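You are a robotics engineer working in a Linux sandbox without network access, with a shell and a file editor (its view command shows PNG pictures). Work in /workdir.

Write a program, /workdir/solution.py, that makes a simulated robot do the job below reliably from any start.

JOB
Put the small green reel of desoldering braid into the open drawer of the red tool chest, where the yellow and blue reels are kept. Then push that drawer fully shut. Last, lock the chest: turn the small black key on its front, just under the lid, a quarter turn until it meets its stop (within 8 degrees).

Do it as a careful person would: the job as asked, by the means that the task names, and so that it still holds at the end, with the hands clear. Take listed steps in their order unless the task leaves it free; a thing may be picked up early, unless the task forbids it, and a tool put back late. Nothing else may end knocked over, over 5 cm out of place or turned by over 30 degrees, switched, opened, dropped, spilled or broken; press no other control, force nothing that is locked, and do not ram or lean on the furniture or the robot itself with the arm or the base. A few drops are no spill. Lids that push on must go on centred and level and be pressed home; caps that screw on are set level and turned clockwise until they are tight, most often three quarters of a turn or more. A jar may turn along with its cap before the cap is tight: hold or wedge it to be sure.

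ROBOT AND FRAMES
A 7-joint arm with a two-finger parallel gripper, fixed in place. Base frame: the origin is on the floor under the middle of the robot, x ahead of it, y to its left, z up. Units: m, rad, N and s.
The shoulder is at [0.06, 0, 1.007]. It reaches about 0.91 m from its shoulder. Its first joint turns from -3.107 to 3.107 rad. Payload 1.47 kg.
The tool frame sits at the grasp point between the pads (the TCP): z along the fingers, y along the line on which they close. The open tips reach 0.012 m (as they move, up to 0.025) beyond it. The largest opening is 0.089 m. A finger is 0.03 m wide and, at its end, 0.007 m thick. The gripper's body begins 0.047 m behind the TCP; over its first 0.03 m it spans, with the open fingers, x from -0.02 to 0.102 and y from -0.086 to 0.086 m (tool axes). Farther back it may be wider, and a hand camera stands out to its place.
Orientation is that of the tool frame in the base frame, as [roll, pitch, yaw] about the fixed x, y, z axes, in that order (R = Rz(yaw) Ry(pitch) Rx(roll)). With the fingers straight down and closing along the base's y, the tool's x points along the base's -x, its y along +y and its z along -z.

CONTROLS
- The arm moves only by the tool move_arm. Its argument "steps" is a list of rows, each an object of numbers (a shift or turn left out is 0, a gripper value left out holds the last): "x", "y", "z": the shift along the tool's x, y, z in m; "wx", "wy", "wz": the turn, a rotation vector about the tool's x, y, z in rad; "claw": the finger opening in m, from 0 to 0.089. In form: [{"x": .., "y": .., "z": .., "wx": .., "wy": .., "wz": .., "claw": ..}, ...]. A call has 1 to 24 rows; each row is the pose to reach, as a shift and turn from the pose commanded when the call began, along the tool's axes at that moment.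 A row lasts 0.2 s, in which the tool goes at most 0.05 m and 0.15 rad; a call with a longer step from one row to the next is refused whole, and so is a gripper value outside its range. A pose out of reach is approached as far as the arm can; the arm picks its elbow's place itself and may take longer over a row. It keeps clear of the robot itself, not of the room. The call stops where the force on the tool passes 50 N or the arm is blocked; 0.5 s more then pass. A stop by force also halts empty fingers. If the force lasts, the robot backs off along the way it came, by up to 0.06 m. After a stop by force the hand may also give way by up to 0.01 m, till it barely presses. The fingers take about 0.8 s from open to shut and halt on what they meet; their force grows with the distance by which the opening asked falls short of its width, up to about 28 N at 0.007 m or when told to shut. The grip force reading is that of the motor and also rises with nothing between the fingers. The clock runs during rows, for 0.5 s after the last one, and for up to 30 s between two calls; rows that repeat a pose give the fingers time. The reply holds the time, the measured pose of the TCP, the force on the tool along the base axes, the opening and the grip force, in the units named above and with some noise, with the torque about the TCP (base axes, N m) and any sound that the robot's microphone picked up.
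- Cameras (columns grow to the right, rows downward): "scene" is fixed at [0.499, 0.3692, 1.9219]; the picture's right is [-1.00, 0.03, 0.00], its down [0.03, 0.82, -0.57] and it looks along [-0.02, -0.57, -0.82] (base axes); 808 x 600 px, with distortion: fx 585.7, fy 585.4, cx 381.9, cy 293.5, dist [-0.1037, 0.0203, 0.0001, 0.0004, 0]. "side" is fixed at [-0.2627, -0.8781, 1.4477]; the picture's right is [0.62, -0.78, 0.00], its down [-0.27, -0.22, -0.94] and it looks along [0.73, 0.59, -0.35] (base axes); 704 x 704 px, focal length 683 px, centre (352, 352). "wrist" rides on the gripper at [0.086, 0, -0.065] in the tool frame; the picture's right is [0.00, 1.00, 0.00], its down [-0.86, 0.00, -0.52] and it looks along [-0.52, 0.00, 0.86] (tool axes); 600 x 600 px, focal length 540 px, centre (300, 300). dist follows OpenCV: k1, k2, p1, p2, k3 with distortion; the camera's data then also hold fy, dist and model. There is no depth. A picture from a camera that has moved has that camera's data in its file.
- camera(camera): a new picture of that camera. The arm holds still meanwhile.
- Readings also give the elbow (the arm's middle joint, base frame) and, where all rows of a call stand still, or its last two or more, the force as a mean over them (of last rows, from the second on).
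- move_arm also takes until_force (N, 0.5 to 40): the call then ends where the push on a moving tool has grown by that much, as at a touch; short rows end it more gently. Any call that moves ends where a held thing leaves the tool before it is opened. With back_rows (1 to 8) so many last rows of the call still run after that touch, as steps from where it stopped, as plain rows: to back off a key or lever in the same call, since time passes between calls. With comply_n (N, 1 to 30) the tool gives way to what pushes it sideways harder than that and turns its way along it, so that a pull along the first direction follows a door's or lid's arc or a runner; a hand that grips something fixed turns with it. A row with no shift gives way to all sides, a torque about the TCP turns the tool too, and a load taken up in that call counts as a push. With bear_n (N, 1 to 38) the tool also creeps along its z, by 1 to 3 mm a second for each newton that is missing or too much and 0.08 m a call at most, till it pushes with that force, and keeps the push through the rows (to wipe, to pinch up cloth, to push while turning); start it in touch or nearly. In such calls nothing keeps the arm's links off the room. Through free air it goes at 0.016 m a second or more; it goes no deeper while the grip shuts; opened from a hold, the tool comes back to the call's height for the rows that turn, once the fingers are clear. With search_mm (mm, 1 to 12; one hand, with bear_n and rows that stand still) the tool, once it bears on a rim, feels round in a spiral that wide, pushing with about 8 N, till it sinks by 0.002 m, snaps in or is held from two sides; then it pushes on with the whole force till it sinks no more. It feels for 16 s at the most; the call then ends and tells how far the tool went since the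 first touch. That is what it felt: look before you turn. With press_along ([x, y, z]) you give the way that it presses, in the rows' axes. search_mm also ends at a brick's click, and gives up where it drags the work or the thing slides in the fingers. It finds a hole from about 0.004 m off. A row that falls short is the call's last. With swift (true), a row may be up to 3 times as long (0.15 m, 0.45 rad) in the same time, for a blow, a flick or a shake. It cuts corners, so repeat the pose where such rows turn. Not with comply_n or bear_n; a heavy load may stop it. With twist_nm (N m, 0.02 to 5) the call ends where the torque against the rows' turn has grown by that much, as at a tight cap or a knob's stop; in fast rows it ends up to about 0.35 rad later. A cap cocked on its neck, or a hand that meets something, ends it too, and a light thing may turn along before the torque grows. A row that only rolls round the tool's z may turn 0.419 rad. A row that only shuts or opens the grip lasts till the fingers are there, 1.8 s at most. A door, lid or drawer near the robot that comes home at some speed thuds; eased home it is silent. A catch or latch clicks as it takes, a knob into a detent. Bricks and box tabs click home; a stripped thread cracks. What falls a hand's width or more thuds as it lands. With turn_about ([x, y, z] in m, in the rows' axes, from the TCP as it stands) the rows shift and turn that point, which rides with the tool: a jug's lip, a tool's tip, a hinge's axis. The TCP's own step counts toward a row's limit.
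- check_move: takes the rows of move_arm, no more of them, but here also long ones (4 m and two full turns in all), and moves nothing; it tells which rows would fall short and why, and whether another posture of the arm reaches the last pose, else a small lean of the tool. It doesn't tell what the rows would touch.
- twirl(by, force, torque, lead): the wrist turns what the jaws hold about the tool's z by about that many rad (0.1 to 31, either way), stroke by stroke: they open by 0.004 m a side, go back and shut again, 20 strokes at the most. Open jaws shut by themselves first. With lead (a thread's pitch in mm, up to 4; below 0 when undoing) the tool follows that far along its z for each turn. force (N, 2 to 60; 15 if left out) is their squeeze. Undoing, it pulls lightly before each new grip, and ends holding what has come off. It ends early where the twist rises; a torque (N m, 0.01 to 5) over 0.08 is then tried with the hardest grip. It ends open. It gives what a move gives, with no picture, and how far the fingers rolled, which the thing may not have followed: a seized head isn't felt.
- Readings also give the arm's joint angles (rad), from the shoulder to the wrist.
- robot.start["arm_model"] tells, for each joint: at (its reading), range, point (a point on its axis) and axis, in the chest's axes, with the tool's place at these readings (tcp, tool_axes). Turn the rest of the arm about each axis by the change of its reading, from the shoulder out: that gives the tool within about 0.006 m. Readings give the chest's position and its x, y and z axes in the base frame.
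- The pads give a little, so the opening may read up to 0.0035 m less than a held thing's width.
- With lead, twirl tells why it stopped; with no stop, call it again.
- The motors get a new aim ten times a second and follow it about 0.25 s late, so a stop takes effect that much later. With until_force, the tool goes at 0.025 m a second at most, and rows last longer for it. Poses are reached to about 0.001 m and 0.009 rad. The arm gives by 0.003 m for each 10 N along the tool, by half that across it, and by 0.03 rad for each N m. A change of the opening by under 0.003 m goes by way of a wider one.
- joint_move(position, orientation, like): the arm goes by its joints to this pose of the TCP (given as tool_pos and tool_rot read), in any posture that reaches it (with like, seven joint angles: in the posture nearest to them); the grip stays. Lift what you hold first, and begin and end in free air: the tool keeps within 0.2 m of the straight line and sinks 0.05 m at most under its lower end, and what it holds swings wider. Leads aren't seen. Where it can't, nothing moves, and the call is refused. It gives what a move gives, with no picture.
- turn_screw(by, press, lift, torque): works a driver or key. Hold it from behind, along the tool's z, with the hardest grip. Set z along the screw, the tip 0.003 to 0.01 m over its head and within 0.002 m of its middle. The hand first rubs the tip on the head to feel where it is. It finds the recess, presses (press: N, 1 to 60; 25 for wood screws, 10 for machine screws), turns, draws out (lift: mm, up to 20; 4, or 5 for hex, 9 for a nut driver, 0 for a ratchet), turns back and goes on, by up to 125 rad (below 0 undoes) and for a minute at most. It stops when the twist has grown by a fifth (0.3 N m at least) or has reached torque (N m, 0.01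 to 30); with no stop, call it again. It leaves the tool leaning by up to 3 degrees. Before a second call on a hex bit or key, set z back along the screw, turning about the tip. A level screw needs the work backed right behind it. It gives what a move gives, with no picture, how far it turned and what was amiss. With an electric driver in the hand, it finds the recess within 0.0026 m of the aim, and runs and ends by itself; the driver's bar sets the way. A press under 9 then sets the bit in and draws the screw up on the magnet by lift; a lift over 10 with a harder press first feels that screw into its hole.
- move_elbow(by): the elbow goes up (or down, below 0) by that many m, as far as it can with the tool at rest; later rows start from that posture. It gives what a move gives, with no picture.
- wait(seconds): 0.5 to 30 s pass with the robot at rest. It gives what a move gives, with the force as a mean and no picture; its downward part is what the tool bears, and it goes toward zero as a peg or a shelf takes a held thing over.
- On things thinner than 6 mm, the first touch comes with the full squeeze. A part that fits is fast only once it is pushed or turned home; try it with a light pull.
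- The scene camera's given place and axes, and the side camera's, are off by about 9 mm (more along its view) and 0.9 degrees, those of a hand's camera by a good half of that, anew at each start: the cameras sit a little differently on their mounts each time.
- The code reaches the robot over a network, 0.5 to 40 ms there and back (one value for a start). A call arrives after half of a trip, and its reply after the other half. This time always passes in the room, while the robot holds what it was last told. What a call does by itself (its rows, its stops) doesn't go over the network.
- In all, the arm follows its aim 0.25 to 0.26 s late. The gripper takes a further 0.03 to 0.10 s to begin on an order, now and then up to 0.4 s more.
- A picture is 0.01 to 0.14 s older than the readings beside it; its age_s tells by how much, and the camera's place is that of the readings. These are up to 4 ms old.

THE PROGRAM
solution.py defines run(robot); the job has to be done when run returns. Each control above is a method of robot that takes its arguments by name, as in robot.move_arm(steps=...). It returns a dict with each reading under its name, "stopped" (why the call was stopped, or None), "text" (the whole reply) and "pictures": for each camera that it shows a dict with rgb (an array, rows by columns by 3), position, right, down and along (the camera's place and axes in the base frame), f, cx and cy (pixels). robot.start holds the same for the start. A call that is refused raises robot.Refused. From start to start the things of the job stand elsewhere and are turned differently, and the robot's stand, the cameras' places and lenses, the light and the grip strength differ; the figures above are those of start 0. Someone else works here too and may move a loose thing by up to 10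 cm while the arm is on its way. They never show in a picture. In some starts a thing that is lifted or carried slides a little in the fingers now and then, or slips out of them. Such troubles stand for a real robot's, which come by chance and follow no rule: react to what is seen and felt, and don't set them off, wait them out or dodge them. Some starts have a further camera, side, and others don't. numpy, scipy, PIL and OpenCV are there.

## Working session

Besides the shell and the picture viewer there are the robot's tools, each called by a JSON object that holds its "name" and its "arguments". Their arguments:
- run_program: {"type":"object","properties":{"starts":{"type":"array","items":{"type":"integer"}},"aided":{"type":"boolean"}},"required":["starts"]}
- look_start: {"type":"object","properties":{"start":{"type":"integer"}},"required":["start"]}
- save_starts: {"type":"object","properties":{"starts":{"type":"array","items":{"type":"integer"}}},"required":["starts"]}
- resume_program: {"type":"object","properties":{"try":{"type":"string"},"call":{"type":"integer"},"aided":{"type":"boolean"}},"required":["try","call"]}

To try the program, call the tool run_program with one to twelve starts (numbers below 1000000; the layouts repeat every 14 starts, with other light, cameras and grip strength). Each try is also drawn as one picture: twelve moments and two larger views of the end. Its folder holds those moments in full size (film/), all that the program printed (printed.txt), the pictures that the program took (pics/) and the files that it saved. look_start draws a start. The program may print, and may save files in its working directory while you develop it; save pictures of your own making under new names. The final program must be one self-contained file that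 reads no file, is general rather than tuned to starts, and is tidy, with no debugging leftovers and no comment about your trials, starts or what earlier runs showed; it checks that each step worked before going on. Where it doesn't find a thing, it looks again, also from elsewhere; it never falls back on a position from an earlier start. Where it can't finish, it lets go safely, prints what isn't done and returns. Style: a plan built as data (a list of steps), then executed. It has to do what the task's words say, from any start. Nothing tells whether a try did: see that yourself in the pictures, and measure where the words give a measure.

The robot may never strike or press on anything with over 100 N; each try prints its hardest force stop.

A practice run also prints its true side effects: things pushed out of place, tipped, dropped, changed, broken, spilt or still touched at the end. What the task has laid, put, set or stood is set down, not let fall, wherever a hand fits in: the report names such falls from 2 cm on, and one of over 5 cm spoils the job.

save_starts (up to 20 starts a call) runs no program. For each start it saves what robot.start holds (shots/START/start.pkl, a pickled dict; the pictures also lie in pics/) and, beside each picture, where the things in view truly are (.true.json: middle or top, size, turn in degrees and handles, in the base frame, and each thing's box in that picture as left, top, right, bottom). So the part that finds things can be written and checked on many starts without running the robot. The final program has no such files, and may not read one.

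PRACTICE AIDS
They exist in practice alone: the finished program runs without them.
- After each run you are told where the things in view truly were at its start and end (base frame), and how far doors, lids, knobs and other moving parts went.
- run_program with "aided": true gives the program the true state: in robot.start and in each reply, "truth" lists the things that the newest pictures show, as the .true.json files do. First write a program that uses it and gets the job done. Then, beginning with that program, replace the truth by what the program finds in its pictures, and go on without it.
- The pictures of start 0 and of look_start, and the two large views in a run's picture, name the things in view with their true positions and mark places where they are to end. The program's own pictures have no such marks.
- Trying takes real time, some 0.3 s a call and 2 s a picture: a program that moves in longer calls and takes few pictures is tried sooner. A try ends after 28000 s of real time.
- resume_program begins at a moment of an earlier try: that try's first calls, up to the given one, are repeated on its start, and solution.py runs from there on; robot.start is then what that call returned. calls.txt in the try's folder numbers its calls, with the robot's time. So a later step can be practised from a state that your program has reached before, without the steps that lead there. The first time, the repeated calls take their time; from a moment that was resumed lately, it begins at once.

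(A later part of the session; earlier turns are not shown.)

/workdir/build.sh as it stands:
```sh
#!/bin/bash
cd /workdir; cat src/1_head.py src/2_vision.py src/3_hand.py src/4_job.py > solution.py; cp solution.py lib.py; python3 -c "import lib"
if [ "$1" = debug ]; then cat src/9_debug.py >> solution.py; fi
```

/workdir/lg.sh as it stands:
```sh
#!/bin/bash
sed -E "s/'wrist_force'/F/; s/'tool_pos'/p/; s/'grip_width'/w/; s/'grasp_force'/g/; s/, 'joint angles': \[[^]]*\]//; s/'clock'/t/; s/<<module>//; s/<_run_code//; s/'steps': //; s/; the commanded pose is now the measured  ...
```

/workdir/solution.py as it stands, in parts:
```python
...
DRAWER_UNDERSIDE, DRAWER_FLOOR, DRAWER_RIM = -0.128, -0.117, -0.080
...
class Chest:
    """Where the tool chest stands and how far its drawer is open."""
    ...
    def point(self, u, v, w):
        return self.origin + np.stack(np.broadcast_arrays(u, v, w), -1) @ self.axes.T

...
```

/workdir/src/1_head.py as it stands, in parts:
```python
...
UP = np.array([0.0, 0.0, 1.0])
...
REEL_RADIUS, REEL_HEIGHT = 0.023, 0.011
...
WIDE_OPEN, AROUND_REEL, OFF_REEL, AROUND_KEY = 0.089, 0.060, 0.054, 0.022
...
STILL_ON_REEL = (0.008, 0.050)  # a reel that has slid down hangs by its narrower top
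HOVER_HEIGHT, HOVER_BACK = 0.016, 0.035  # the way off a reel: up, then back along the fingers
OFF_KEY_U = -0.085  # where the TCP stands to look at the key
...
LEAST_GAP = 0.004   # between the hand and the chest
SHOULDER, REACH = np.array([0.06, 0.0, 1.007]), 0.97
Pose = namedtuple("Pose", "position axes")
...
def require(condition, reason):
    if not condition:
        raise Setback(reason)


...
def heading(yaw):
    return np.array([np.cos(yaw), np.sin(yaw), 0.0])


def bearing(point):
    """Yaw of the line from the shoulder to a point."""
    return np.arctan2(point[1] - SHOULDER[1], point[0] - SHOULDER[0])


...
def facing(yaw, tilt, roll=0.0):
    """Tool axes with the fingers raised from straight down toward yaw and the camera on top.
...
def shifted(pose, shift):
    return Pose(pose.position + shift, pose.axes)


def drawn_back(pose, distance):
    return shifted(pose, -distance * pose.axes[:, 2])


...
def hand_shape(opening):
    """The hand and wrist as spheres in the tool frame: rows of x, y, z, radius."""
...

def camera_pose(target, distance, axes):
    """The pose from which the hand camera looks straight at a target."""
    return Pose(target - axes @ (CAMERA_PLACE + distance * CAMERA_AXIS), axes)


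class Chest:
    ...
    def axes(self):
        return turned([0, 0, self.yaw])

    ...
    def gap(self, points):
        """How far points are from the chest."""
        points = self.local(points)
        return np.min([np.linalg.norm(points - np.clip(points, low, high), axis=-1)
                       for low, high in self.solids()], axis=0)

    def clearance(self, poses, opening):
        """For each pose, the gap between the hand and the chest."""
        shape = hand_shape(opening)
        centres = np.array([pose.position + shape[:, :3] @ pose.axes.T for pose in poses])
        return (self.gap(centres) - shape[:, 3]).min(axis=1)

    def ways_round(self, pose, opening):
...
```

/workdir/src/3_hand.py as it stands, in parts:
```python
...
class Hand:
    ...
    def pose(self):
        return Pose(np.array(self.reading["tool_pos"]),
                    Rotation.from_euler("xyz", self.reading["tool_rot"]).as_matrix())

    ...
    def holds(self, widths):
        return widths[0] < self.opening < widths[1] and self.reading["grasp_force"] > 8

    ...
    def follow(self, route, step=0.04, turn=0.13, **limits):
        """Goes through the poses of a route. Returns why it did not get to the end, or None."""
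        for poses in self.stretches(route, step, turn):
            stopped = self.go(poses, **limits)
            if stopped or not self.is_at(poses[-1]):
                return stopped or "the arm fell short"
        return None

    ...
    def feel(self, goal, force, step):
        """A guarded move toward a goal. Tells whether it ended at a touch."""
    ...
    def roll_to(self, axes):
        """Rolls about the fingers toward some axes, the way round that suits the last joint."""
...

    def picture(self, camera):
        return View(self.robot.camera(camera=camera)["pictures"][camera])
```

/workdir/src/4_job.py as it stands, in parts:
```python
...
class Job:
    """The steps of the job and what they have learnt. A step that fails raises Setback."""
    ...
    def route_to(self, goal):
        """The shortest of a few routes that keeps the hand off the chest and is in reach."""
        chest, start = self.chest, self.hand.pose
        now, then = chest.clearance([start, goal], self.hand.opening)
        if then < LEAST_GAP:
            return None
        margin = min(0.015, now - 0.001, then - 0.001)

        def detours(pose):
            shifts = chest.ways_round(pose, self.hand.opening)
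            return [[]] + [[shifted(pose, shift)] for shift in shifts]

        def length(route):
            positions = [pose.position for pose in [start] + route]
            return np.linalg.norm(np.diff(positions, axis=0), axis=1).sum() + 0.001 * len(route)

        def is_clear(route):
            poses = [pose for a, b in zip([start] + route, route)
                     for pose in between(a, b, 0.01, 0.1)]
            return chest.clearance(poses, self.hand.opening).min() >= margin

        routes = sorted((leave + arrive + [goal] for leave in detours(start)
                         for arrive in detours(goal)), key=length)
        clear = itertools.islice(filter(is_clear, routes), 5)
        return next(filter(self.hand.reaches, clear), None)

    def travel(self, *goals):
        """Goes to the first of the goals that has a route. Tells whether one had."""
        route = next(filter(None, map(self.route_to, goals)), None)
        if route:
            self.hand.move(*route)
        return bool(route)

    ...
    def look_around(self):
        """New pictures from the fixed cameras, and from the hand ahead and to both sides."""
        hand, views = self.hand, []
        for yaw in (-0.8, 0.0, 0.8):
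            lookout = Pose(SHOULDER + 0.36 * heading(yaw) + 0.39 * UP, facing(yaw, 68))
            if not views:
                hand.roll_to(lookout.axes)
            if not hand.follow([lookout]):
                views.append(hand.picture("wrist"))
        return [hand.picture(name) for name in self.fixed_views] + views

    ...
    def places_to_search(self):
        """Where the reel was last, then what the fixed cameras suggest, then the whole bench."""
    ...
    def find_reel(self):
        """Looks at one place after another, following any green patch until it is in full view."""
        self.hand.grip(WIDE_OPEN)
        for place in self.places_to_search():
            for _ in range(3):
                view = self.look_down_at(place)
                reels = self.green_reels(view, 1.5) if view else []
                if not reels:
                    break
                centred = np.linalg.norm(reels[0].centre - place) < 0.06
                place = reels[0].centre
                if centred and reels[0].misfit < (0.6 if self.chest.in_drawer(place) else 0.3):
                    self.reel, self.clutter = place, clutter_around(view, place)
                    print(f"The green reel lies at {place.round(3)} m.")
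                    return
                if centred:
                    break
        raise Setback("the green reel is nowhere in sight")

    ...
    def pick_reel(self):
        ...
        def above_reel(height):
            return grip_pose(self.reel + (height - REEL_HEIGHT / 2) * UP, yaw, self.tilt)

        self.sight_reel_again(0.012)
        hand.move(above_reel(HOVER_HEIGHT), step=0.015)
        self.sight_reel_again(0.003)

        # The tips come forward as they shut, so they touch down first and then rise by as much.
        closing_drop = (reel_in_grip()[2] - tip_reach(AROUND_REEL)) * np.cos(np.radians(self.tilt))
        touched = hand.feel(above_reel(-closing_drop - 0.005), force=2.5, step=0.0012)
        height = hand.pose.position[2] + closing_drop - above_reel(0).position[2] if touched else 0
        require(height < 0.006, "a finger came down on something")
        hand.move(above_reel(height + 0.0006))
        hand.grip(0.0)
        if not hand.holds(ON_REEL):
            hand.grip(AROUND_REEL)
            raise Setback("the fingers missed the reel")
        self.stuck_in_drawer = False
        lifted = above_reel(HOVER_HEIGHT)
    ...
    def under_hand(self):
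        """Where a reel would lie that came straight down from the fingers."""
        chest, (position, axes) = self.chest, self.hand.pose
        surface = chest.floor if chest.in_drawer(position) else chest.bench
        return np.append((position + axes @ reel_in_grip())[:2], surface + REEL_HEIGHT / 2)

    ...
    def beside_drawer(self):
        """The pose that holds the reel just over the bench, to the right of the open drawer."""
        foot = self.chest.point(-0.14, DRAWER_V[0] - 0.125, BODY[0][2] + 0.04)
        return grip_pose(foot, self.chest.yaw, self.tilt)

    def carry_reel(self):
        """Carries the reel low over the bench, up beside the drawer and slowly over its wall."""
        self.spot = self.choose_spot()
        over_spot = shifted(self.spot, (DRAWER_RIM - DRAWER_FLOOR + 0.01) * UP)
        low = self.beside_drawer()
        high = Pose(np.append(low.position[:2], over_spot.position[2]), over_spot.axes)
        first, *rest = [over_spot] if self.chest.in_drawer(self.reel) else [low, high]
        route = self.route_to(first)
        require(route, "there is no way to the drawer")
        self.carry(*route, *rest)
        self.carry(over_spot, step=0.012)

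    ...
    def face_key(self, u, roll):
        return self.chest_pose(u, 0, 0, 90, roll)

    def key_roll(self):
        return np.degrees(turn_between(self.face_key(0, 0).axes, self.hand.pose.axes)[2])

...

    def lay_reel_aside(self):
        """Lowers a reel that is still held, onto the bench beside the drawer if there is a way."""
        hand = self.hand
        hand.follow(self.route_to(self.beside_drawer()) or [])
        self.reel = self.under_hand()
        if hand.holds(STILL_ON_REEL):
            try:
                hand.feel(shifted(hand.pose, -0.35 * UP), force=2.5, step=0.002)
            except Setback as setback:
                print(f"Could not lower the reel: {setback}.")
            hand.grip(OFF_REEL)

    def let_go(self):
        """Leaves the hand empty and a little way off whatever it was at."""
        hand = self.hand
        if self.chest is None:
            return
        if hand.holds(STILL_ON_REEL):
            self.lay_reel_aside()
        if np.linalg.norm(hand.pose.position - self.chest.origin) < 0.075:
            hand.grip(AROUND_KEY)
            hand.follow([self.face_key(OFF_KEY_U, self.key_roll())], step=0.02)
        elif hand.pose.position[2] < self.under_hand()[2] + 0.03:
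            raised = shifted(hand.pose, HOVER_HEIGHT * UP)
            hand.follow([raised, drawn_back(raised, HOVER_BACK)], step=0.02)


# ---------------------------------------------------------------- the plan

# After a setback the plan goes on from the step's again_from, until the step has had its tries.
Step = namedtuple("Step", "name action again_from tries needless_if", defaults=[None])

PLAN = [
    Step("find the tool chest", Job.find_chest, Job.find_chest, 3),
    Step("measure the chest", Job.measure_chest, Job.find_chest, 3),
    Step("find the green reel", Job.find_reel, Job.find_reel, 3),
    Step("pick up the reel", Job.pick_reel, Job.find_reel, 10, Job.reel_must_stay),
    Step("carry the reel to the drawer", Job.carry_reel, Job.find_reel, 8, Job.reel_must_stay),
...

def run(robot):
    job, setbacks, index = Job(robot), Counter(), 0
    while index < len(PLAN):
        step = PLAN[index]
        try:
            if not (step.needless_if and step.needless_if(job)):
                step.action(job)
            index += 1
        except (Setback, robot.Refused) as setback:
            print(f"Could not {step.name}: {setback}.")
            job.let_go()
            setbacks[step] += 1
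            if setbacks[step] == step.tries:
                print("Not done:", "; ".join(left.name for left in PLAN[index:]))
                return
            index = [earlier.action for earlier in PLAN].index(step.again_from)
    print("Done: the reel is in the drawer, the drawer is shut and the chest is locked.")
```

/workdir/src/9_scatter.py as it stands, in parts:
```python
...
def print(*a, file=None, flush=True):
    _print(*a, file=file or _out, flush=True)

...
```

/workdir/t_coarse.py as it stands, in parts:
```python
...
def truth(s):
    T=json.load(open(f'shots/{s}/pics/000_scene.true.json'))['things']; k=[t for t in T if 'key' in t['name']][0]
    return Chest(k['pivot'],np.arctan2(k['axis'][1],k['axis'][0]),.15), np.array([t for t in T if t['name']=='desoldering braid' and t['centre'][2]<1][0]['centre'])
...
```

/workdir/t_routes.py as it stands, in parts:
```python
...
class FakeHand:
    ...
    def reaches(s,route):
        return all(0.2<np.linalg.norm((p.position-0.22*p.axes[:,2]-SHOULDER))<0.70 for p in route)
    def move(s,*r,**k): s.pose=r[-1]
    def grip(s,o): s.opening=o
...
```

```bash
cd /workdir && python3 - <<'E'
import re,glob,numpy as np
for f in sorted(glob.glob('runs/012*/log.txt')+glob.glob('runs/014*/log.txt')+glob.glob('runs/02[0-3]*/log.txt')+glob.glob('runs/024*/log.txt')):
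    Q=[]
    for l in open(f):
        m=re.search(r"'joint angles': (\[[^]]*\])",l)
        if m: Q.append(eval(m[1]))
    Q=np.array(Q)
    if len(Q)>5: print(f, 'max|j3| %.1f max|j5| %.1f min j6 %.1f max j2 %.1f'%(np.abs(Q[4:,2]).max(),np.abs(Q[4:,4]).max(),Q[:,5].min(),Q[:,1].max()), Q[-1].round(1))
E
./lg.sh runs/024_start204/log.txt | grep -E "grip<pick_reel|carry<|lay_reel" | grep -v check_move | cut -c1-200 | sed -n 1,90p
```

```text
runs/012_start100/log.txt max|j3| 1.2 max|j5| 2.0 min j6 -0.9 max j2 0.3 [ 2.  -0.5 -0.6  1.9  2.  -0.8 -1.4]
runs/012_start101/log.txt max|j3| 1.8 max|j5| 0.8 min j6 -0.7 max j2 0.8 [-0.9 -0.4  0.1  2.2  0.5  0.2  0.3]
runs/012_start102/log.txt max|j3| 1.1 max|j5| 0.8 min j6 -0.7 max j2 1.0 [ 0.1 -0.5  0.7  2.2  0.8  0.2  0.3]
runs/012_start103/log.txt max|j3| 0.3 max|j5| 2.9 min j6 0.2 max j2 1.0 [-1.1 -0.3  0.3  2.   0.6  0.2  0.2]
runs/012_start104/log.txt max|j3| 0.3 max|j5| 2.6 min j6 0.2 max j2 0.6 [-1.  -0.4  0.   2.1  0.7  0.2  0. ]
runs/012_start105/log.txt max|j3| 1.2 max|j5| 0.7 min j6 -0.7 max j2 0.5 [-0.5 -0.3  0.5  2.1  0.3  0.1  0.7]
runs/012_start106/log.txt max|j3| 0.6 max|j5| 3.0 min j6 0.2 max j2 0.9 [-1.4 -0.3  0.6  2.   0.8  0.2  0. ]
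runs/012_start107/log.txt max|j3| 0.6 max|j5| 2.6 min j6 0.2 max j2 0.7 [-1.  -0.2  0.1  2.   0.7  0.2  0. ]
runs/012_start108/log.txt max|j3| 0.6 max|j5| 2.7 min j6 -0.8 max j2 0.6 [ 1.1 -0.6 -0.6  1.9  2.  -0.8 -1.6]
runs/012_start109/log.txt max|j3| 0.4 max|j5| 2.7 min j6 0.2 max j2 0.7 [ 0.4 -0.4  0.3  2.1  0.8  0.2  0. ]
runs/012_start110/log.txt max|j3| 0.9 max|j5| 2.5 min j6 0.4 max j2 0.6 [ 0.2 -0.8  0.3  2.4  1.   0.5 -0.1]
runs/012_start111/log.txt max|j3| 0.8 max|j5| 0.7 min j6 -0.7 max j2 0.7 [-0.1 -0.7  0.1  2.4  0.3  0.2  0.5]
runs/014_start100/log.txt max|j3| 1.2 max|j5| 2.0 min j6 -0.9 max j2 0.3 [ 2.  -0.6 -0.6  1.8  2.  -0.8 -1.4]
runs/014_start104/log.txt max|j3| 0.3 max|j5| 2.6 min j6 0.2 max j2 0.6 [-1.  -0.4  0.1  2.1  0.8  0.2 -0. ]
runs/014_start106/log.txt max|j3| 0.7 max|j5| 3.0 min j6 0.2 max j2 0.9 [-1.5 -0.3  0.6  2.   0.9  0.2  0. ]
runs/014_start109/log.txt max|j3| 0.4 max|j5| 2.7 min j6 0.2 max j2 0.7 [ 0.4 -0.4  0.3  2.1  0.9  0.2  0. ]
runs/014_start110/log.txt max|j3| 0.9 max|j5| 2.5 min j6 0.3 max j2 0.6 [ 0.2 -0.8  0.3  2.3  1.   0.5 -0.1]
runs/023_start208/log.txt max|j3| 2.6 max|j5| 2.8 min j6 -1.7 max j2 0.8 [ 2.4  0.6 -2.6  2.  -1.7 -1.1  2.7]
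runs/024_start200/log.txt max|j3| 3.1 max|j5| 3.1 min j6 -1.7 max j2 1.1 [-0.9 -0.4  0.9  1.9 -2.2 -0.9  2.4]
runs/024_start202/log.txt max|j3| 2.4 max|j5| 3.1 min j6 -1.4 max j2 1.8 [-2.4  1.3  2.3  2.1 -1.7  1.1  1.5]
runs/024_start203/log.txt max|j3| 2.5 max|j5| 2.9 min j6 -1.2 max j2 1.4 [-1.4  1.1  2.2  2.  -1.8  1.1  1.8]
runs/024_start204/log.txt max|j3| 2.6 max|j5| 2.9 min j6 -1.6 max j2 1.2 [-0.8  0.9 -1.1  1.2 -1.9 -1.2  2. ]
runs/024_start206/log.txt max|j3| 2.6 max|j5| 2.8 min j6 -1.7 max j2 1.0 [ 1.9  0.5 -2.6  1.9 -1.9 -0.9  2.8]
21 move_arm {1} grip<pick_reel {t: 24.8, p: [0.0035, -0.7439, 1.1016], F: [0.4, 0.6, -0.4], w: 0.0601, g: 0.0}
30 move_arm {1} grip<pick_reel {t: 30.6, p: [-0.0616, -0.7652, 1.1091], F: [-0.7, 0.1, -0.3], w: 0.0598, g: 0.1}
39 move_arm {1} grip<pick_reel {t: 40.7, p: [-0.0719, -0.7968, 0.9286], F: [-0.2, -0.5, -0.3], w: 0.0438, g: 27.7}
40 move_arm {4} go<follow<carry<pick_reel {t: 42.0, p: [-0.0705, -0.7799, 0.9732], F: [0.3, 0.2, -0.3], w: 0.0438, g: 27.5}
42 move_arm {13} go<follow<carry<_scatter {t: 45.1, p: [0.2934, -0.5821, 0.9656], F: [0.0, 0.2, -0.8], w: 0.0438, g: 27.8}
44 move_arm {6} go<follow<carry<_scatter {t: 46.9, p: [0.3314, -0.5076, 0.9412], F: [0.7, 0.7, -0.6], w: 0.0438, g: 28.0}
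53 move_arm {1} grip<pick_reel {t: 57.0, p: [0.3077, -0.4732, 1.0892], F: [0.2, -0.3, -0.3], w: 0.0603, g: 0.1}
62 move_arm {1} grip<pick_reel {t: 68.0, p: [0.3429, -0.5176, 0.9283], F: [0.3, -0.3, 0.4], w: 0.0439, g: 27.6}
63 move_arm {4} go<follow<carry<pick_reel {t: 69.3, p: [0.3329, -0.5004, 0.9736], F: [-0.7, -0.6, -1.4], w: 0.0439, g: 27.9}
65 move_arm {5} go<follow<carry<_scatter {t: 70.8, p: [0.2896, -0.5852, 0.9683], F: [0.1, 0.9, -1.2], w: 0.0439, g: 28.3}
67 move_arm {11} go<follow<carry<_scatter {t: 73.7, p: [0.5035, -0.4792, 0.9365], F: [0.2, 0.5, -0.8], w: 0.0439, g: 27.9}
79 move_arm {1} grip<pick_reel {t: 86.5, p: [0.3759, -0.3512, 1.0062], F: [0.0, -0.5, -0.2], w: 0.0594, g: 0.0}
88 move_arm {1} grip<pick_reel {t: 96.6, p: [0.5029, -0.4777, 0.925], F: [0.3, -0.6, 0.8], w: 0.0445, g: 27.6}
89 move_arm {4} go<follow<carry<pick_reel {t: 97.9, p: [0.4824, -0.4566, 0.9568], F: [0.9, 0.1, 0.3], w: 0.0445, g: 28.0}
91 move_arm {9} go<follow<carry<_scatter {t: 100.2, p: [0.2824, -0.5757, 0.964], F: [0.3, 0.7, -1.3], w: 0.0445, g: 27.8}
93 move_arm {10} go<follow<carry<_scatter {t: 102.8, p: [0.4327, -0.3379, 0.9377], F: [-0.2, 0.9, -0.7], w: 0.0445, g: 27.7}
106 move_arm {1} grip<pick_reel {t: 115.6, p: [0.4172, -0.3073, 1.1094], F: [-0.1, 0.2, 0.1], w: 0.0599, g: 0.1}
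115 move_arm {1} grip<pick_reel {t: 126.4, p: [0.4381, -0.3425, 0.928], F: [0.0, -0.3, 0.4], w: 0.0442, g: 27.9}
116 move_arm {4} go<follow<carry<pick_reel {t: 127.7, p: [0.4217, -0.3291, 0.9717], F: [-0.1, -0.7, -0.3], w: 0.0442, g: 27.6}
118 move_arm {12} go<follow<carry<_scatter {t: 130.6, p: [0.2887, -0.5797, 0.9679], F: [0.3, -0.3, -0.9], w: 0.0442, g: 27.5}
120 move_arm {7} go<follow<carry<_scatter {t: 132.5, p: [0.4452, -0.5109, 0.9408], F: [-0.5, -0.6, 0.2], w: 0.0442, g: 27.8}
132 move_arm {1} grip<pick_reel {t: 144.8, p: [0.3473, -0.3784, 1.0082], F: [-0.6, 0.3, 0.0], w: 0.0597, g: 0.1}
141 move_arm {1} grip<pick_reel {t: 155.1, p: [0.4477, -0.5115, 0.9256], F: [-0.1, -0.7, -0.4], w: 0.0445, g: 27.4}
142 move_arm {4} go<follow<carry<pick_reel {t: 156.4, p: [0.4324, -0.4872, 0.9553], F: [0.7, -0.3, -0.9], w: 0.0445, g: 27.9}
144 move_arm {13} go<follow<carry<_scatter {t: 159.6, p: [0.2858, -0.576, 1.1904], F: [0.9, 0.3, -0.2], w: 0.0445, g: 28.4}
150 move_arm {1} grip<pick_reel {t: 166.3, p: [0.3132, -0.4161, 1.0618], F: [0.2, 0.4, 0.4], w: 0.0599, g: 0.0}
159 move_arm {1} grip<pick_reel {t: 177.3, p: [0.3902, -0.5256, 0.9328], F: [0.5, -0.3, -0.8], w: 0.0454, g: 27.4}
160 move_arm {4} go<follow<carry<pick_reel {t: 178.6, p: [0.3743, -0.4996, 0.9655], F: [-0.2, -0.8, -0.6], w: 0.0454, g: 27.9}
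162 move_arm {5} go<follow<carry<_scatter {t: 180.2, p: [0.2853, -0.5775, 0.9672], F: [-0.2, -1.5, -0.4], w: 0.0454, g: 28.0}
164 move_arm {5} go<follow<carry<_scatter {t: 181.7, p: [0.3808, -0.5211, 0.9371], F: [0.1, -0.2, -0.5], w: 0.0454, g: 28.1}
173 move_arm {1} grip<pick_reel {t: 193.3, p: [0.3068, -0.4742, 1.0914], F: [0.5, -0.7, -0.6], w: 0.0598, g: 0.0}
182 move_arm {1} grip<pick_reel {t: 205.0, p: [0.3843, -0.519, 0.9358], F: [-0.1, 1.0, 3.9], w: 0.0, g: 22.0}
183 move_arm {1} grip<pick_reel {t: 206.5, p: [0.3837, -0.5197, 0.9345], F: [-0.8, -0.6, 0.3], w: 0.06, g: 0.6}
189 move_arm {1} grip<pick_reel {t: 212.2, p: [0.3185, -0.4126, 1.068], F: [0.1, 0.5, -0.4], w: 0.06, g: 0.0}
198 move_arm {1} grip<pick_reel {t: 223.8, p: [0.3641, -0.5438, 0.937], F: [-0.3, 0.5, -0.3], w: 0.0451, g: 27.5}
199 move_arm {4} go<follow<carry<pick_reel {t: 225.2, p: [0.349, -0.5344, 0.9826], F: [-0.9, -0.4, -0.2], w: 0.0451, g: 27.4}
201 move_arm {4} go<follow<carry<_scatter {t: 226.5, p: [0.2879, -0.5853, 0.9683], F: [0.4, 0.0, -1.0], w: 0.0451, g: 27.7}
203 move_arm {10} go<follow<carry<_scatter {t: 229.3, p: [0.5157, -0.4124, 0.9366], F: [0.5, 0.0, -0.6], w: 0.0, g: 22.2, 'stopped': 'row 10: the held thing left the tool'}
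208 move_arm {1} grip<pick_reel {t: 234.3, p: [0.4263, -0.3346, 1.0626], F: [0.1, -1.7, -0.3], w: 0.0598, g: 0.1}
217 move_arm {1} grip<pick_reel {t: 245.2, p: [0.5178, -0.4152, 0.9344], F: [-0.1, -0.3, 0.7], w: 0.0451, g: 27.5}
218 move_arm {4} go<follow<carry<pick_reel {t: 246.5, p: [0.4951, -0.3953, 0.9652], F: [0.2, 0.3, -0.9], w: 0.0451, g: 27.4}
220 move_arm {15} go<follow<carry<_scatter {t: 249.1, p: [0.2879, -0.5787, 1.047], F: [0.4, 0.6, -0.5], w: 0.0, g: 15.5, 'stopped': 'row 11: the held thing left the tool'}
225 move_arm {1} grip<pick_reel {t: 253.9, p: [0.2841, -0.5547, 1.1058], F: [0.0, 0.2, 0.6], w: 0.0602, g: 0.1}
234 move_arm {1} grip<pick_reel {t: 264.5, p: [0.2682, -0.6175, 0.9355], F: [0.0, -0.4, 0.6], w: 0.0454, g: 28.0}
235 move_arm {4} go<follow<carry<pick_reel {t: 265.8, p: [0.2639, -0.6, 0.9817], F: [-0.6, -0.7, 0.3], w: 0.0454, g: 27.7}
237 move_arm {12} go<follow<carry<carry_reel {t: 268.2, p: [0.2872, -0.5841, 1.0574], F: [0.0, 0.6, -0.3], w: 0.0454, g: 27.6}
239 move_arm {5} go<follow<lay_reel_aside<let_go {t: 269.7, p: [0.2922, -0.5819, 0.9648], F: [1.1, 0.5, -0.2], w: 0.0454, g: 28.0}
240 move_arm {24, 'until_force': 2.5} go<feel<lay_reel_aside<let_go {t: 273.9, p: [0.2919, -0.5823, 0.9357], F: [1.2, 0.3, 0.0], w: 0.0454, g: 27.5, 'stopped': "row 18: the force on the tool changed b
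241 move_arm {1} grip<lay_reel_aside<let_go {t: 274.8, p: [0.2919, -0.5824, 0.9356], F: [0.1, 0.3, -0.1], w: 0.0536, g: 0.1}
246 move_arm {1} grip<pick_reel {t: 279.0, p: [0.2775, -0.5499, 1.1062], F: [-0.2, 0.6, -0.4], w: 0.0598, g: 0.0}
255 move_arm {1} grip<pick_reel {t: 289.8, p: [0.2921, -0.582, 0.9369], F: [0.1, -0.3, -0.1], w: 0.045, g: 27.4}
256 move_arm {4} go<follow<carry<pick_reel {t: 291.1, p: [0.2853, -0.5638, 0.9828], F: [-0.2, 0.4, -0.2], w: 0.045, g: 28.0}
258 move_arm {12} go<follow<carry<carry_reel {t: 293.5, p: [0.2909, -0.5833, 1.0542], F: [0.0, -0.3, -0.3], w: 0.045, g: 27.8}
260 move_arm {5} go<follow<lay_reel_aside<let_go {t: 295.1, p: [0.2879, -0.583, 0.9654], F: [0.8, -0.1, -0.5], w: 0.045, g: 27.4}
261 move_arm {24, 'until_force': 2.5} go<feel<lay_reel_aside<let_go {t: 298.9, p: [0.2884, -0.5842, 0.9371], F: [-0.1, 0.9, -0.1], w: 0.045, g: 27.3, 'stopped': "row 17: the force on the tool changed 
262 move_arm {1} grip<lay_reel_aside<let_go {t: 299.9, p: [0.2884, -0.5842, 0.9369], F: [-0.2, 0.4, 0.9], w: 0.0543, g: 0.0}
267 move_arm {1} grip<pick_reel {t: 304.1, p: [0.2727, -0.5502, 1.1075], F: [-0.8, 0.7, 0.6], w: 0.0602, g: 0.1}
276 move_arm {1} grip<pick_reel {t: 315.1, p: [0.2898, -0.5828, 0.9368], F: [-0.5, 0.3, -0.4], w: 0.0452, g: 27.3}
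277 move_arm {4} go<follow<carry<pick_reel {t: 316.4, p: [0.282, -0.5682, 0.9832], F: [0.5, 0.1, 0.2], w: 0.0452, g: 27.6}
279 move_arm {12} go<follow<carry<carry_reel {t: 318.8, p: [0.2899, -0.5801, 1.0645], F: [-0.4, 0.0, 0.3], w: 0.0452, g: 27.7}
281 move_arm {5} go<follow<lay_reel_aside<let_go {t: 320.4, p: [0.289, -0.5862, 0.9694], F: [0.6, 0.6, 0.2], w: 0.0452, g: 27.8}
282 move_arm {24, 'until_force': 2.5} go<feel<lay_reel_aside<let_go {t: 324.5, p: [0.2904, -0.5854, 0.9369], F: [-0.2, -0.9, 0.9], w: 0.0452, g: 27.4, 'stopped': "row 18: the force on the tool changed
283 move_arm {1} grip<lay_reel_aside<let_go {t: 325.4, p: [0.2906, -0.5852, 0.9368], F: [-0.9, 0.8, 0.7], w: 0.0544, g: 0.1}
288 move_arm {1} grip<pick_reel {t: 329.6, p: [0.2759, -0.5509, 1.1084], F: [0.0, -0.8, 0.8], w: 0.0598, g: 0.1}
297 move_arm {1} grip<pick_reel {t: 340.4, p: [0.2913, -0.5849, 0.9369], F: [-1.0, 0.1, 1.0], w: 0.0452, g: 27.7}
298 move_arm {4} go<follow<carry<pick_reel {t: 341.7, p: [0.2836, -0.5718, 0.9821], F: [1.0, 0.1, 0.1], w: 0.0452, g: 27.6}
300 move_arm {12} go<follow<carry<carry_reel {t: 344.0, p: [0.2897, -0.5815, 1.0576], F: [-0.5, 0.0, 0.2], w: 0.0452, g: 27.5}
302 move_arm {5} go<follow<lay_reel_aside<let_go {t: 345.6, p: [0.2903, -0.582, 0.9677], F: [-0.1, 0.2, 0.3], w: 0.0452, g: 27.7}
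303 move_arm {24, 'until_force': 2.5} go<feel<lay_reel_aside<let_go {t: 349.8, p: [0.2929, -0.5838, 0.9368], F: [0.3, -0.9, 0.3], w: 0.0452, g: 27.5, 'stopped': "row 18: the force on the tool changed 
304 move_arm {1} grip<lay_reel_aside<let_go {t: 350.7, p: [0.2935, -0.5849, 0.9368], F: [-0.8, 0.1, 0.6], w: 0.0536, g: 0.0}
309 move_arm {1} grip<pick_reel {t: 354.9, p: [0.2743, -0.545, 1.1062], F: [-0.9, 0.8, 1.0], w: 0.0596, g: 0.0}
318 move_arm {1} grip<pick_reel {t: 365.5, p: [0.2944, -0.5856, 0.9374], F: [0.3, -0.6, 2.5], w: 0.0448, g: 27.5}
319 move_arm {4} go<follow<carry<pick_reel {t: 366.8, p: [0.2879, -0.5659, 0.9828], F: [-0.4, -0.2, 0.3], w: 0.0448, g: 26.9}
321 move_arm {12} go<follow<carry<carry_reel {t: 369.6, p: [0.2891, -0.5854, 1.0532], F: [-0.9, -0.6, 0.0], w: 0.0002, g: 16.0, 'heard': 'thud', 'stopped': 'row 8: the held thing left the tool'}
326 move_arm {1} grip<pick_reel {t: 373.8, p: [0.2744, -0.5504, 1.1046], F: [0.2, 0.6, -0.4], w: 0.0602, g: 0.2}
335 move_arm {1} grip<pick_reel {t: 384.8, p: [0.2919, -0.5779, 0.9367], F: [0.2, 0.1, 0.8], w: 0.0454, g: 27.7}
336 move_arm {4} go<follow<carry<pick_reel {t: 386.1, p: [0.2853, -0.5653, 0.9828], F: [-0.3, 0.0, 0.3], w: 0.0454, g: 27.3}
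338 move_arm {12} go<follow<carry<carry_reel {t: 388.5, p: [0.2902, -0.5823, 1.0618], F: [0.8, -0.2, 0.6], w: 0.0454, g: 28.0}
340 move_arm {5} go<follow<lay_reel_aside<let_go {t: 390.1, p: [0.29, -0.583, 0.967], F: [0.0, 0.1, 0.0], w: 0.0454, g: 27.9}
341 move_arm {24, 'until_force': 2.5} go<feel<lay_reel_aside<let_go {t: 394.3, p: [0.2909, -0.5818, 0.9366], F: [-0.5, 0.6, 0.8], w: 0.0454, g: 27.7, 'stopped': "row 18: the force on the tool changed 
342 move_arm {1} grip<lay_reel_aside<let_go {t: 395.2, p: [0.2909, -0.5818, 0.9365], F: [0.4, 0.0, -0.3], w: 0.0542, g: 0.1}
347 move_arm {1} grip<pick_reel {t: 399.4, p: [0.2764, -0.5478, 1.1059], F: [-0.4, 0.5, 0.9], w: 0.0599, g: 0.1}
356 move_arm {1} grip<pick_reel {t: 410.4, p: [0.2923, -0.5812, 0.9365], F: [-0.7, -1.0, -0.3], w: 0.0454, g: 27.8}
357 move_arm {4} go<follow<carry<pick_reel {t: 411.7, p: [0.2852, -0.5656, 0.9821], F: [-0.8, 0.3, -0.2], w: 0.0454, g: 27.7}
359 move_arm {12} go<follow<carry<carry_reel {t: 414.0, p: [0.2903, -0.5826, 1.0591], F: [-0.1, 0.5, -0.1], w: 0.0454, g: 27.7}
361 move_arm {5} go<follow<lay_reel_aside<let_go {t: 415.6, p: [0.2903, -0.586, 0.9664], F: [0.1, -0.4, 0.3], w: 0.0454, g: 27.5}
362 move_arm {24, 'until_force': 2.5} go<feel<lay_reel_aside<let_go {t: 419.6, p: [0.2904, -0.5853, 0.9369], F: [-0.3, -0.5, 0.6], w: 0.0454, g: 26.7, 'stopped': "row 18: the force on the tool changed
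363 move_arm {1} grip<lay_reel_aside<let_go {t: 420.5, p: [0.2903, -0.5853, 0.9368], F: [0.4, 0.1, -0.3], w: 0.054, g: 0.0}
368 move_arm {1} grip<pick_reel {t: 424.7, p: [0.2731, -0.5526, 1.1071], F: [0.5, -0.8, -0.1], w: 0.0599, g: 0.1}
377 move_arm {1} grip<pick_reel {t: 435.5, p: [0.2913, -0.5856, 0.9364], F: [-0.7, 0.1, 0.8], w: 0.0452, g: 28.1}
```

```bash
cd /workdir && cp -r src src_before_unwind && python3 - <<'E'
import re
def sub(path, old, new):
    s=open(path).read(); assert s.count(old)==1, (path, old, s.count(old)); open(path,'w').write(s.replace(old,new))

sub('src/1_head.py','''    def clearance(self, poses, opening):
        """For each pose, the gap between the hand and the chest."""
        shape = hand_shape(opening)
        centres = np.array([pose.position + shape[:, :3] @ pose.axes.T for pose in poses])
        return (self.gap(centres) - shape[:, 3]).min(axis=1)
''','''    def hand_gaps(self, poses, opening):
        """For each pose, how far each part of the hand is from the chest."""
        shape = hand_shape(opening)
        centres = np.array([pose.position + shape[:, :3] @ pose.axes.T for pose in poses])
        return self.gap(centres) - shape[:, 3]

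    def clearance(self, poses, opening):
        return self.hand_gaps(poses, opening).min(axis=1)
''')
sub('src/1_head.py','''def camera_pose(target, distance, axes):''','''def aloft(yaw, tilt):
    """A pose in free air, well above the bench and the chest."""
    return Pose(SHOULDER + 0.36 * heading(yaw) + 0.39 * UP, facing(yaw, tilt))


def camera_pose(target, distance, axes):''')

sub('src/3_hand.py','''    def picture(self, camera):''','''    def is_twisted(self):
        """Whether the upper arm or the forearm has turned far about its own length."""
        joints = self.reading["joint angles"]
        return max(abs(joints[2]), abs(joints[4])) > 1.2

    def untwist(self):
        """Brings the elbow up and the wrist the right way round. Needs free air all about."""
        upright = [float(bearing(self.pose.position)), -0.3, 0.0, 1.5, 0.0, 1.0, 0.0]
        self.reading = self.robot.joint_move(position=self.reading["tool_pos"],
                                             orientation=self.reading["tool_rot"], like=upright)

    def picture(self, camera):''')

sub('src/4_job.py','''        now, then = chest.clearance([start, goal], self.hand.opening)
        if then < LEAST_GAP:
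            return None
        margin = min(0.015, now - 0.001, then - 0.001)
''','''        now, then = chest.hand_gaps([start, goal], self.hand.opening)
        if then.min() < LEAST_GAP:
            return None
        # A part of the hand that starts closer than the least gap may only come away.
        margins = np.minimum(np.clip(min(*now, *then), LEAST_GAP, 0.016), now) - 0.001
''')
sub('src/4_job.py','''            return chest.clearance(poses, self.hand.opening).min() >= margin
''','''            return (chest.hand_gaps(poses, self.hand.opening) >= margins).all()
''')
sub('src/4_job.py','''        for yaw in (-0.8, 0.0, 0.8):
            lookout = Pose(SHOULDER + 0.36 * heading(yaw) + 0.39 * UP, facing(yaw, 68))
            if not views:
                hand.roll_to(lookout.axes)
            if not hand.follow([lookout]):
''','''        for yaw in (-0.8, 0.0, 0.8):
            if not views:
                hand.roll_to(facing(yaw, 68))
            if not hand.follow([aloft(yaw, 68)]):
''')
sub('src/4_job.py','''        self.hand.grip(WIDE_OPEN)
        for place in self.places_to_search():''','''        require(not self.hand.holds(STILL_ON_REEL), "the hand is not empty")
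        self.hand.grip(WIDE_OPEN)
        for place in self.places_to_search():''')
sub('src/4_job.py','''        touched = hand.feel(above_reel(-closing_drop - 0.005), force=2.5, step=0.0012)
''','''        underlay = 0 if self.stuck_in_drawer else self.reel[2] - REEL_HEIGHT / 2 - self.chest.bench
        touched = hand.feel(above_reel(-closing_drop - underlay - 0.005), force=2.5, step=0.0012)
''')
sub('src/4_job.py','''        require(route, "there is no way to the drawer")
''','''        require(route and self.hand.reaches([*route, *rest, over_spot]),
                "the arm has no way to the drawer")
''')
s=open('src/4_job.py').read()
a=s.index("    def lay_reel_aside(self):"); b=s.index("# ---------------------------------------------------------------- the plan")
s=s[:a]+'''    def lay_reel_aside(self):
        """Sets a reel that is still held on the bench, beside the drawer if there is a way."""
        hand = self.hand
        hand.follow(self.route_to(self.beside_drawer()) or [])
        self.reel = self.under_hand()
        if hand.holds(STILL_ON_REEL):
            hand.feel(shifted(hand.pose, -0.35 * UP), force=2.5, step=0.002)
            require(self.is_low(), "the reel is too high to be let go")
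            hand.grip(OFF_REEL)

    def is_low(self):
        return self.hand.pose.position[2] < self.under_hand()[2] + 0.04

    def let_go(self):
        """Leaves the hand empty and a little way off whatever it was at."""
        hand = self.hand
        if hand.holds(STILL_ON_REEL):
            self.lay_reel_aside()
        if np.linalg.norm(hand.pose.position - self.chest.origin) < 0.075:
            hand.grip(AROUND_KEY)
            hand.move(self.face_key(OFF_KEY_U, self.key_roll()), step=0.02)
        elif self.is_low():
            raised = shifted(hand.pose, HOVER_HEIGHT * UP)
            hand.follow([raised, drawn_back(raised, HOVER_BACK)], step=0.02)

    def regroup(self):
        """Lets go, and undoes the twist that low reaches can leave in the arm."""
        if self.chest is None:
            return
        self.let_go()
        yaw = bearing(self.chest.origin)
        if self.hand.is_twisted() and self.travel(*(aloft(yaw, tilt) for tilt in (70, 90, 110))):
            self.hand.untwist()


'''+s[b:]
a=s.index("def run(robot):")
s=s[:a]+'''def attempt(name, action, job):
    """Tells whether an action worked, and prints why not."""
    try:
        action(job)
    except (Setback, job.hand.robot.Refused) as setback:
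        print(f"Could not {name}: {setback}.")
        return False
    return True


def run(robot):
    job, setbacks, index = Job(robot), Counter(), 0
    while index < len(PLAN):
        step = PLAN[index]
        if (step.needless_if and step.needless_if(job)) or attempt(step.name, step.action, job):
            index += 1
            continue
        attempt("get the hand clear", Job.regroup, job)
        setbacks[step] += 1
        if setbacks[step] == step.tries:
            print("Not done:", "; ".join(left.name for left in PLAN[index:]))
            return
        index = [earlier.action for earlier in PLAN].index(step.again_from)
    print("Done: the reel is in the drawer, the drawer is shut and the chest is locked.")
'''
open('src/4_job.py','w').write(s)
E
./build.sh && timeout 900 python3 t_routes.py 12 | tail -40; cat src/9_force_drop.py; sed -n 245,256p runs/024_start200/calls.txt
```

```text
layout 12
-0.03 ..46666666666666666666664....45   ..46666666666666666666664....45
-0.05 ...566666666665555555555......4   ...566666666665555555555......4
-0.07 ...46666666666544444444.......4   ...46666666666544444444.......4
-0.09 ...466666666664................   ...466666666664................
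-0.11 ...46666666666.................   ...46666666666.................
-0.13 ....6666666666.................   ....6666666666.................
-0.15 ....5555555555.................   ....5555555555.................
-0.17 ....444444444..................   ....444444444..................
-0.19 ....444444444..................   ....444444444..................
-0.21 ...............................   ...............................
-0.23 ...............................   ...............................
-0.25 ...............................   ...............................


_n = Counter()
def _once(key):
    _n[key] += 1
    return _n[key] == 1

_set = Job.set_reel_down
def _s(self):
    if _once("drop"):
        import random
        rng = random.Random(int(self.hand.reading["clock"] * 1000))
        back = 0.0
        low = self.beside_drawer().position
        here = self.hand.pose
        edge = self.chest.local(here.position)[1] - DRAWER_V[0] - 0.025
        way = unit((low - here.position) * [1, 1, 0])
        print("forced drop", back, edge)
        self.hand.move(shifted(here, way * edge * back))
        self.hand.grip(OFF_REEL)
        self.reel = self.under_hand()
        raise Setback("forced drop")
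    return _set(self)
PLAN[5] = PLAN[5]._replace(action=_s)
245 269.6 s move_arm
246 271.3 s move_arm
247 272.6 s move_arm
248 272.9 s check_move
249 275.4 s move_arm
250 275.5 s check_move
251 277.8 s move_arm
252 282.7 s move_arm
253 283.6 s move_arm
254 285.2 s move_arm
255 286.3 s move_arm
256 286.4 s check_move
```

```bash
cd /workdir && cat replay.py; diff <(tail -30 runs/020_start208/solution.py) <(tail -30 final_candidate_1.py) | head -50; head -5 runs/020_start208/calls.txt; cat runs/020_start208/printed.txt | head; cat t_routes.py
```

```text
import numpy as np, glob, sys, os, re, json, pickle
import lib
from lib import *
from off import load
from t_coarse import truth
np.set_printoptions(precision=1,suppress=True,linewidth=170)
def runs(pattern='runs/0*_start*'):
    for d in sorted(glob.glob(pattern)):
        if os.path.exists(d+'/log.txt'):
            s=int(d.split('start')[1])
            who=[l.split()[4] for l in open(d+'/log.txt') if ' camera ' in l]
            pics=[f for f in sorted(glob.glob(d+'/pics/*.png')) if '/000_' not in f]
            yield d,s,list(zip(who,pics))
def true_of(s):
    return truth(s%14)
class R: start={'pictures':{}}
if __name__=='__main__':
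    E=[]
    for d,s,P in runs(sys.argv[1] if len(sys.argv)>1 else 'runs/0*_start*'):
        tc,tr=true_of(s)
        M=[View(load(f)) for w,f in P if 'measure_chest' in w][-5:]; K=[View(load(f)) for w,f in P if 'take_key' in w][:3]
        if len(K)<3: continue
        j=Job(R); j.chest=c=Chest(tc.point(.004,.003,0),tc.yaw+.01,.15); j.calibration=Calibration(c.origin)
        for v in M: j.read_chest(v,.02)
        j.read_drawer(M); e1=tc.local(c.origin)*1000; op=c.opening; m1=j.calibration.mount*1000
        G=[]
        for w,f in P:
            if 'sight_reel' in w:
                v=View(load(f)).mounted(j.calibration.mount); r=find_reels(v,'green',c)
                if r and r[0].misfit<.2: G.append((r[0].distance-np.linalg.norm(r[0].centre-v.position))*1000)
        c.opening=0
        for v in K: j.read_chest(v,.012)
        e2=tc.local(c.origin)*1000
        row=np.r_[e1,(op-.15)*1000,np.degrees(c.yaw-tc.yaw),e2,np.mean(G)]; E.append(row)
        print(s,row,m1,j.calibration.mount*1000,round(j.calibration.solve(),2))
    E=np.array(E); print('mean',E.mean(0),'\nsd',E.std(0))
0a1,13
>     Step("find the green reel", Job.find_reel, Job.find_reel, 3),
>     Step("pick up the reel", Job.pick_reel, Job.find_reel, 10, Job.reel_must_stay),
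>     Step("carry the reel to the drawer", Job.carry_reel, Job.find_reel, 8, Job.reel_must_stay),
>     Step("set the reel down there", Job.set_reel_down, Job.find_reel, 5, Job.reel_must_stay),
>     Step("see that the reel lies in the drawer", Job.check_reel_stowed, Job.find_reel, 4),
>     Step("push the drawer shut", Job.shut_drawer, Job.shut_drawer, 3),
>     Step("take hold of the key", Job.take_key, Job.take_key, 3),
>     Step("turn the key to its stop", Job.turn_key, Job.shut_drawer, 3),
>     Step("let go of the key", Job.release_key, Job.take_key, 3),
>     Step("stand clear", Job.stand_clear, Job.stand_clear, 2),
> ]
> 
> 
2c15,30
<     print(robot.start["text"][:900])
---
>     job, setbacks, index = Job(robot), Counter(), 0
>     while index < len(PLAN):
>         step = PLAN[index]
>         try:
>             if not (step.needless_if and step.needless_if(job)):
>                 step.action(job)
>             index += 1
>         except (Setback, robot.Refused) as setback:
>             print(f"Could not {step.name}: {setback}.")
>             job.let_go()
>             setbacks[step] += 1
>             if setbacks[step] == step.tries:
>                 print("Not done:", "; ".join(left.name for left in PLAN[index:]))
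>                 return
>             index = [earlier.action for earlier in PLAN].index(step.again_from)
>     print("Done: the reel is in the drawer, the drawer is shut and the chest is locked.")
1 5.5 s move_arm
2 5.5 s check_move
3 7.9 s move_arm
4 7.9 s camera
5 8.1 s check_move
clock: 43.1
tool_pos: [0.4595, 0.2796, 1.1872]
tool_rot: [-3.141, -0.523, 0.523]
wrist_force: [-0.5, 0.3, -0.1]
mean force: [-0.01, 0.22, -0.34]
wrist_torque: [-0.02, 0.02, -0.01]
grip_width: 0.0
grasp_force: 19.4
joint angles: [0.581, -0.335, 0.04, 1.95, -0.042, 1.007, 0.113]
elbow: [0.0192, -0.0246, 1.3019]
"""Offline: for reels all over the bench, can the planner look, approach and carry? Reach is only roughly modelled."""
import sys, numpy as np, lib
from lib import *
from t_coarse import truth
class FakeHand:
    def __init__(s,pose): s.pose=pose; s.opening=WIDE_OPEN
    def reaches(s,route):
        return all(0.2<np.linalg.norm((p.position-0.22*p.axes[:,2]-SHOULDER))<0.70 for p in route)
    def move(s,*r,**k): s.pose=r[-1]
    def grip(s,o): s.opening=o
class R: start={'pictures':{}}
def test(layout,u,v,origin):
    tc,_=truth(layout); j=Job(R); j.chest=c=Chest(tc.origin,tc.yaw,.15); j.tilt=30
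    j.look=lambda:True; j.clutter=np.zeros((0,3)); j.reel=c.point(u,v,BODY[0][2]+REEL_HEIGHT/2)
    start={'over':grip_pose(c.point(-.08,-.02,DRAWER_RIM+.01),c.yaw,30),'low':j.beside_drawer()}[origin]
    j.hand=FakeHand(start)
    if not j.look_down_at(j.reel): return 'L'
    j.hand.grip(AROUND_REEL)
    try:
        if hasattr(j,'approach_reel'): yaw,tilt=j.approach_reel()
        else:
            yaw,tilt=j.choose_grasp()
            if not j.travel(drawn_back(shifted(grip_pose(j.reel-REEL_HEIGHT/2*UP,yaw,tilt),HOVER_HEIGHT*UP),HOVER_BACK)): return 'W'
    except Setback: return 'G'
    j.tilt=tilt; j.hand.grip(.044)
    if not j.route_to(j.beside_drawer()): return 'C'
    return '.' if tilt<=38 else str(tilt//10)
if __name__=='__main__':
    from multiprocessing import Pool
    V=np.arange(.3,-.61,-.03); U=np.arange(-.03,-.26,-.02)
    with Pool(4) as p:
        for layout in map(int,sys.argv[1:]):
            res={o:np.array(p.starmap(test,[(layout,u,v,o) for u in U for v in V])).reshape(len(U),-1) for o in ('over','low')}
            print('layout',layout)
            for i,u in enumerate(U): print(f'{u:.2f}',''.join(res['over'][i]),' ',''.join(res['low'][i]))
```

```bash
cd /workdir && python3 - <<'E'
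def sub(path, old, new):
    s=open(path).read(); assert s.count(old)==1, (path, old, s.count(old)); open(path,'w').write(s.replace(old,new))
sub('src/4_job.py','''            require(self.is_low(), "the reel is too high to be let go")''','''            require(self.height_over_reel() < 0.04, "the reel is too high to be let go")''')
sub('src/4_job.py','''    def is_low(self):
        return self.hand.pose.position[2] < self.under_hand()[2] + 0.04
''','''    def height_over_reel(self):
        return self.hand.pose.position[2] - self.under_hand()[2]
''')
sub('src/4_job.py','''        elif self.is_low():''','''        elif self.height_over_reel() < 0.03:''')
from t_coarse import truth
for s in (200,204):
    c,_=truth(s%14); print(s,c.origin,c.yaw)
    open(f'src/9_resume{s}.py','w').write(f'''

def _resume(job):
    job.chest = Chest({list(map(float,c.origin))}, {float(c.yaw)}, 0.15)
    job.tilt = 30
    job.contents = job.chest.point(-0.05, np.linspace(0.1, 0.15, 10), DRAWER_FLOOR)
    job.reel = job.under_hand()
    job.fixed_views = {{"scene": job.hand.picture("scene")}}
    print("before", job.hand.reading["joint angles"])
    if not attempt("carry", Job.carry_reel, job):
        attempt("clear", Job.regroup, job)
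    if job.hand.holds(STILL_ON_REEL):
        attempt("clear", Job.regroup, job)
    print("after", job.hand.reading["joint angles"], job.hand.reading["text"])
PLAN[0] = PLAN[0]._replace(action=_resume)
''')
E
./build.sh debug && cat src/9_resume200.py >> solution.py
```

```text
200 [0.504 0.5   1.231] 0.7853981633974483
204 [ 0.535 -0.539  1.231] -0.7853981633974483
```

{"name": "resume_program", "arguments": {"try": "024_start200", "call": 247}}

```text
start 200: the program crashed; ended at 291 s after 43 calls; force stops 0; side effects: wick was dropped, not set down; desoldering braid was let fall 25 cm into its place; picture: runs/025_start200/film.png
truly, at the start (base frame, m): desoldering braid middle [0.808, -0.198, 0.905], turned 75.0 degrees; inside of the tool chest braid drawer top [0.462, 0.529, 1.114], turned -45.0 degrees; tool chest braid drawer middle [0.441, 0.509, 1.122], slid to 0.15 (shut 0.0, open 0.212); tool chest lock key middle [0.492, 0.488, 1.231], turned to 0.0 degrees (shut 0.0, open 90.0)
truly, at the end (base frame, m): desoldering braid middle [0.551, 0.255, 0.905], turned 71.0 degrees; inside of the tool chest braid drawer top [0.462, 0.529, 1.114], turned -45.0 degrees; tool chest braid drawer middle [0.441, 0.509, 1.122], slid to 0.15 (shut 0.0, open 0.212); tool chest lock key middle [0.492, 0.488, 1.231], turned to 0.0 degrees (shut 0.0, open 90.0); desoldering braid middle [0.429, 0.496, 1.119], turned -35.0 degrees; desoldering braid middle [0.368, 0.552, 1.119], turned -51.0 degrees; desoldering braid middle [0.494, 0.566, 1.119], turned -39.0 degrees
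truly, parts that move: tool chest braid drawer slides from 0 (shut) to 212 (open) mm: 150 at the start, 150 to 150 on the way, 150 at the end; tool chest lock key turns from 0 (shut) to 90 (open) degrees: 0 at the start, 0 to 0 on the way, 0 at the end; tool chest lid turns from 0 (shut) to 95 (open) degrees: -0 at the start, -0 to -0 on the way, -0 at the end; tool chest tweezers drawer slides from 0 (shut) to 212 (open) mm: 0 at the start, 0 to 0 on the way, 0 at the end; tool chest drivers drawer slides from 0 (shut) to 212 (open) mm: 0 at the start, 0 to 0 on the way, 0 at the end; tool chest flux drawer slides from 0 (shut) to 212 (open) mm: 0 at the start, 0 to 0 on the way, 0 at the end; tool chest stubs drawer slides from 0 (shut) to 212 (open) mm: 0 at the start, 0 to 0 on the way, 0 at the end; tool chest boards drawer slides from 0 (shut) to 212 (open) mm: 0 at the start, 0 to 0 on the way, 0 at the end
before [-2.368, -0.44, 2.51, 1.588, -2.34, -0.962, 1.92]
Could not carry: the arm has no way to the drawer.
after [-0.309, -0.56, 0.309, 1.506, -2.159, -1.203, 2.468] clock: 287.6
tool_pos: [0.3007, 0.2706, 1.3957]
tool_rot: [-3.138, -1.22, 0.841]
wrist_force: [-0.1, 0.0, 0.1]
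wrist_torque: [0.01, -0.01, 0.02]
grip_width: 0.0535
grasp_force: 0.0
joint angles: [-0.309, -0.56, 0.309, 1.506, -2.159, -1.203, 2.468]
elbow: [-0.0405, 0.0496, 1.282]
chest position: [0.0002, 0.0, 1.007]
chest axes: [[1.0, 0.0, 0.0], [0.0, 1.0, 0.0], [0.0, 0.0, 1.0]]
Could not measure the chest: the lock is not in sight.
Traceback (most recent call last):
  File "solution.py", line 1161, in run
    _plain_run(_Logged(robot))
    ~~~~~~~~~~^^^^^^^^^^^^^^^^
  File "solution.py", line 1128, in run
    index = [earlier.action for earlier in PLAN].index(step.again_from)
ValueError: <function Job.find_chest at 0x7f5724f0af20> is not in list
```

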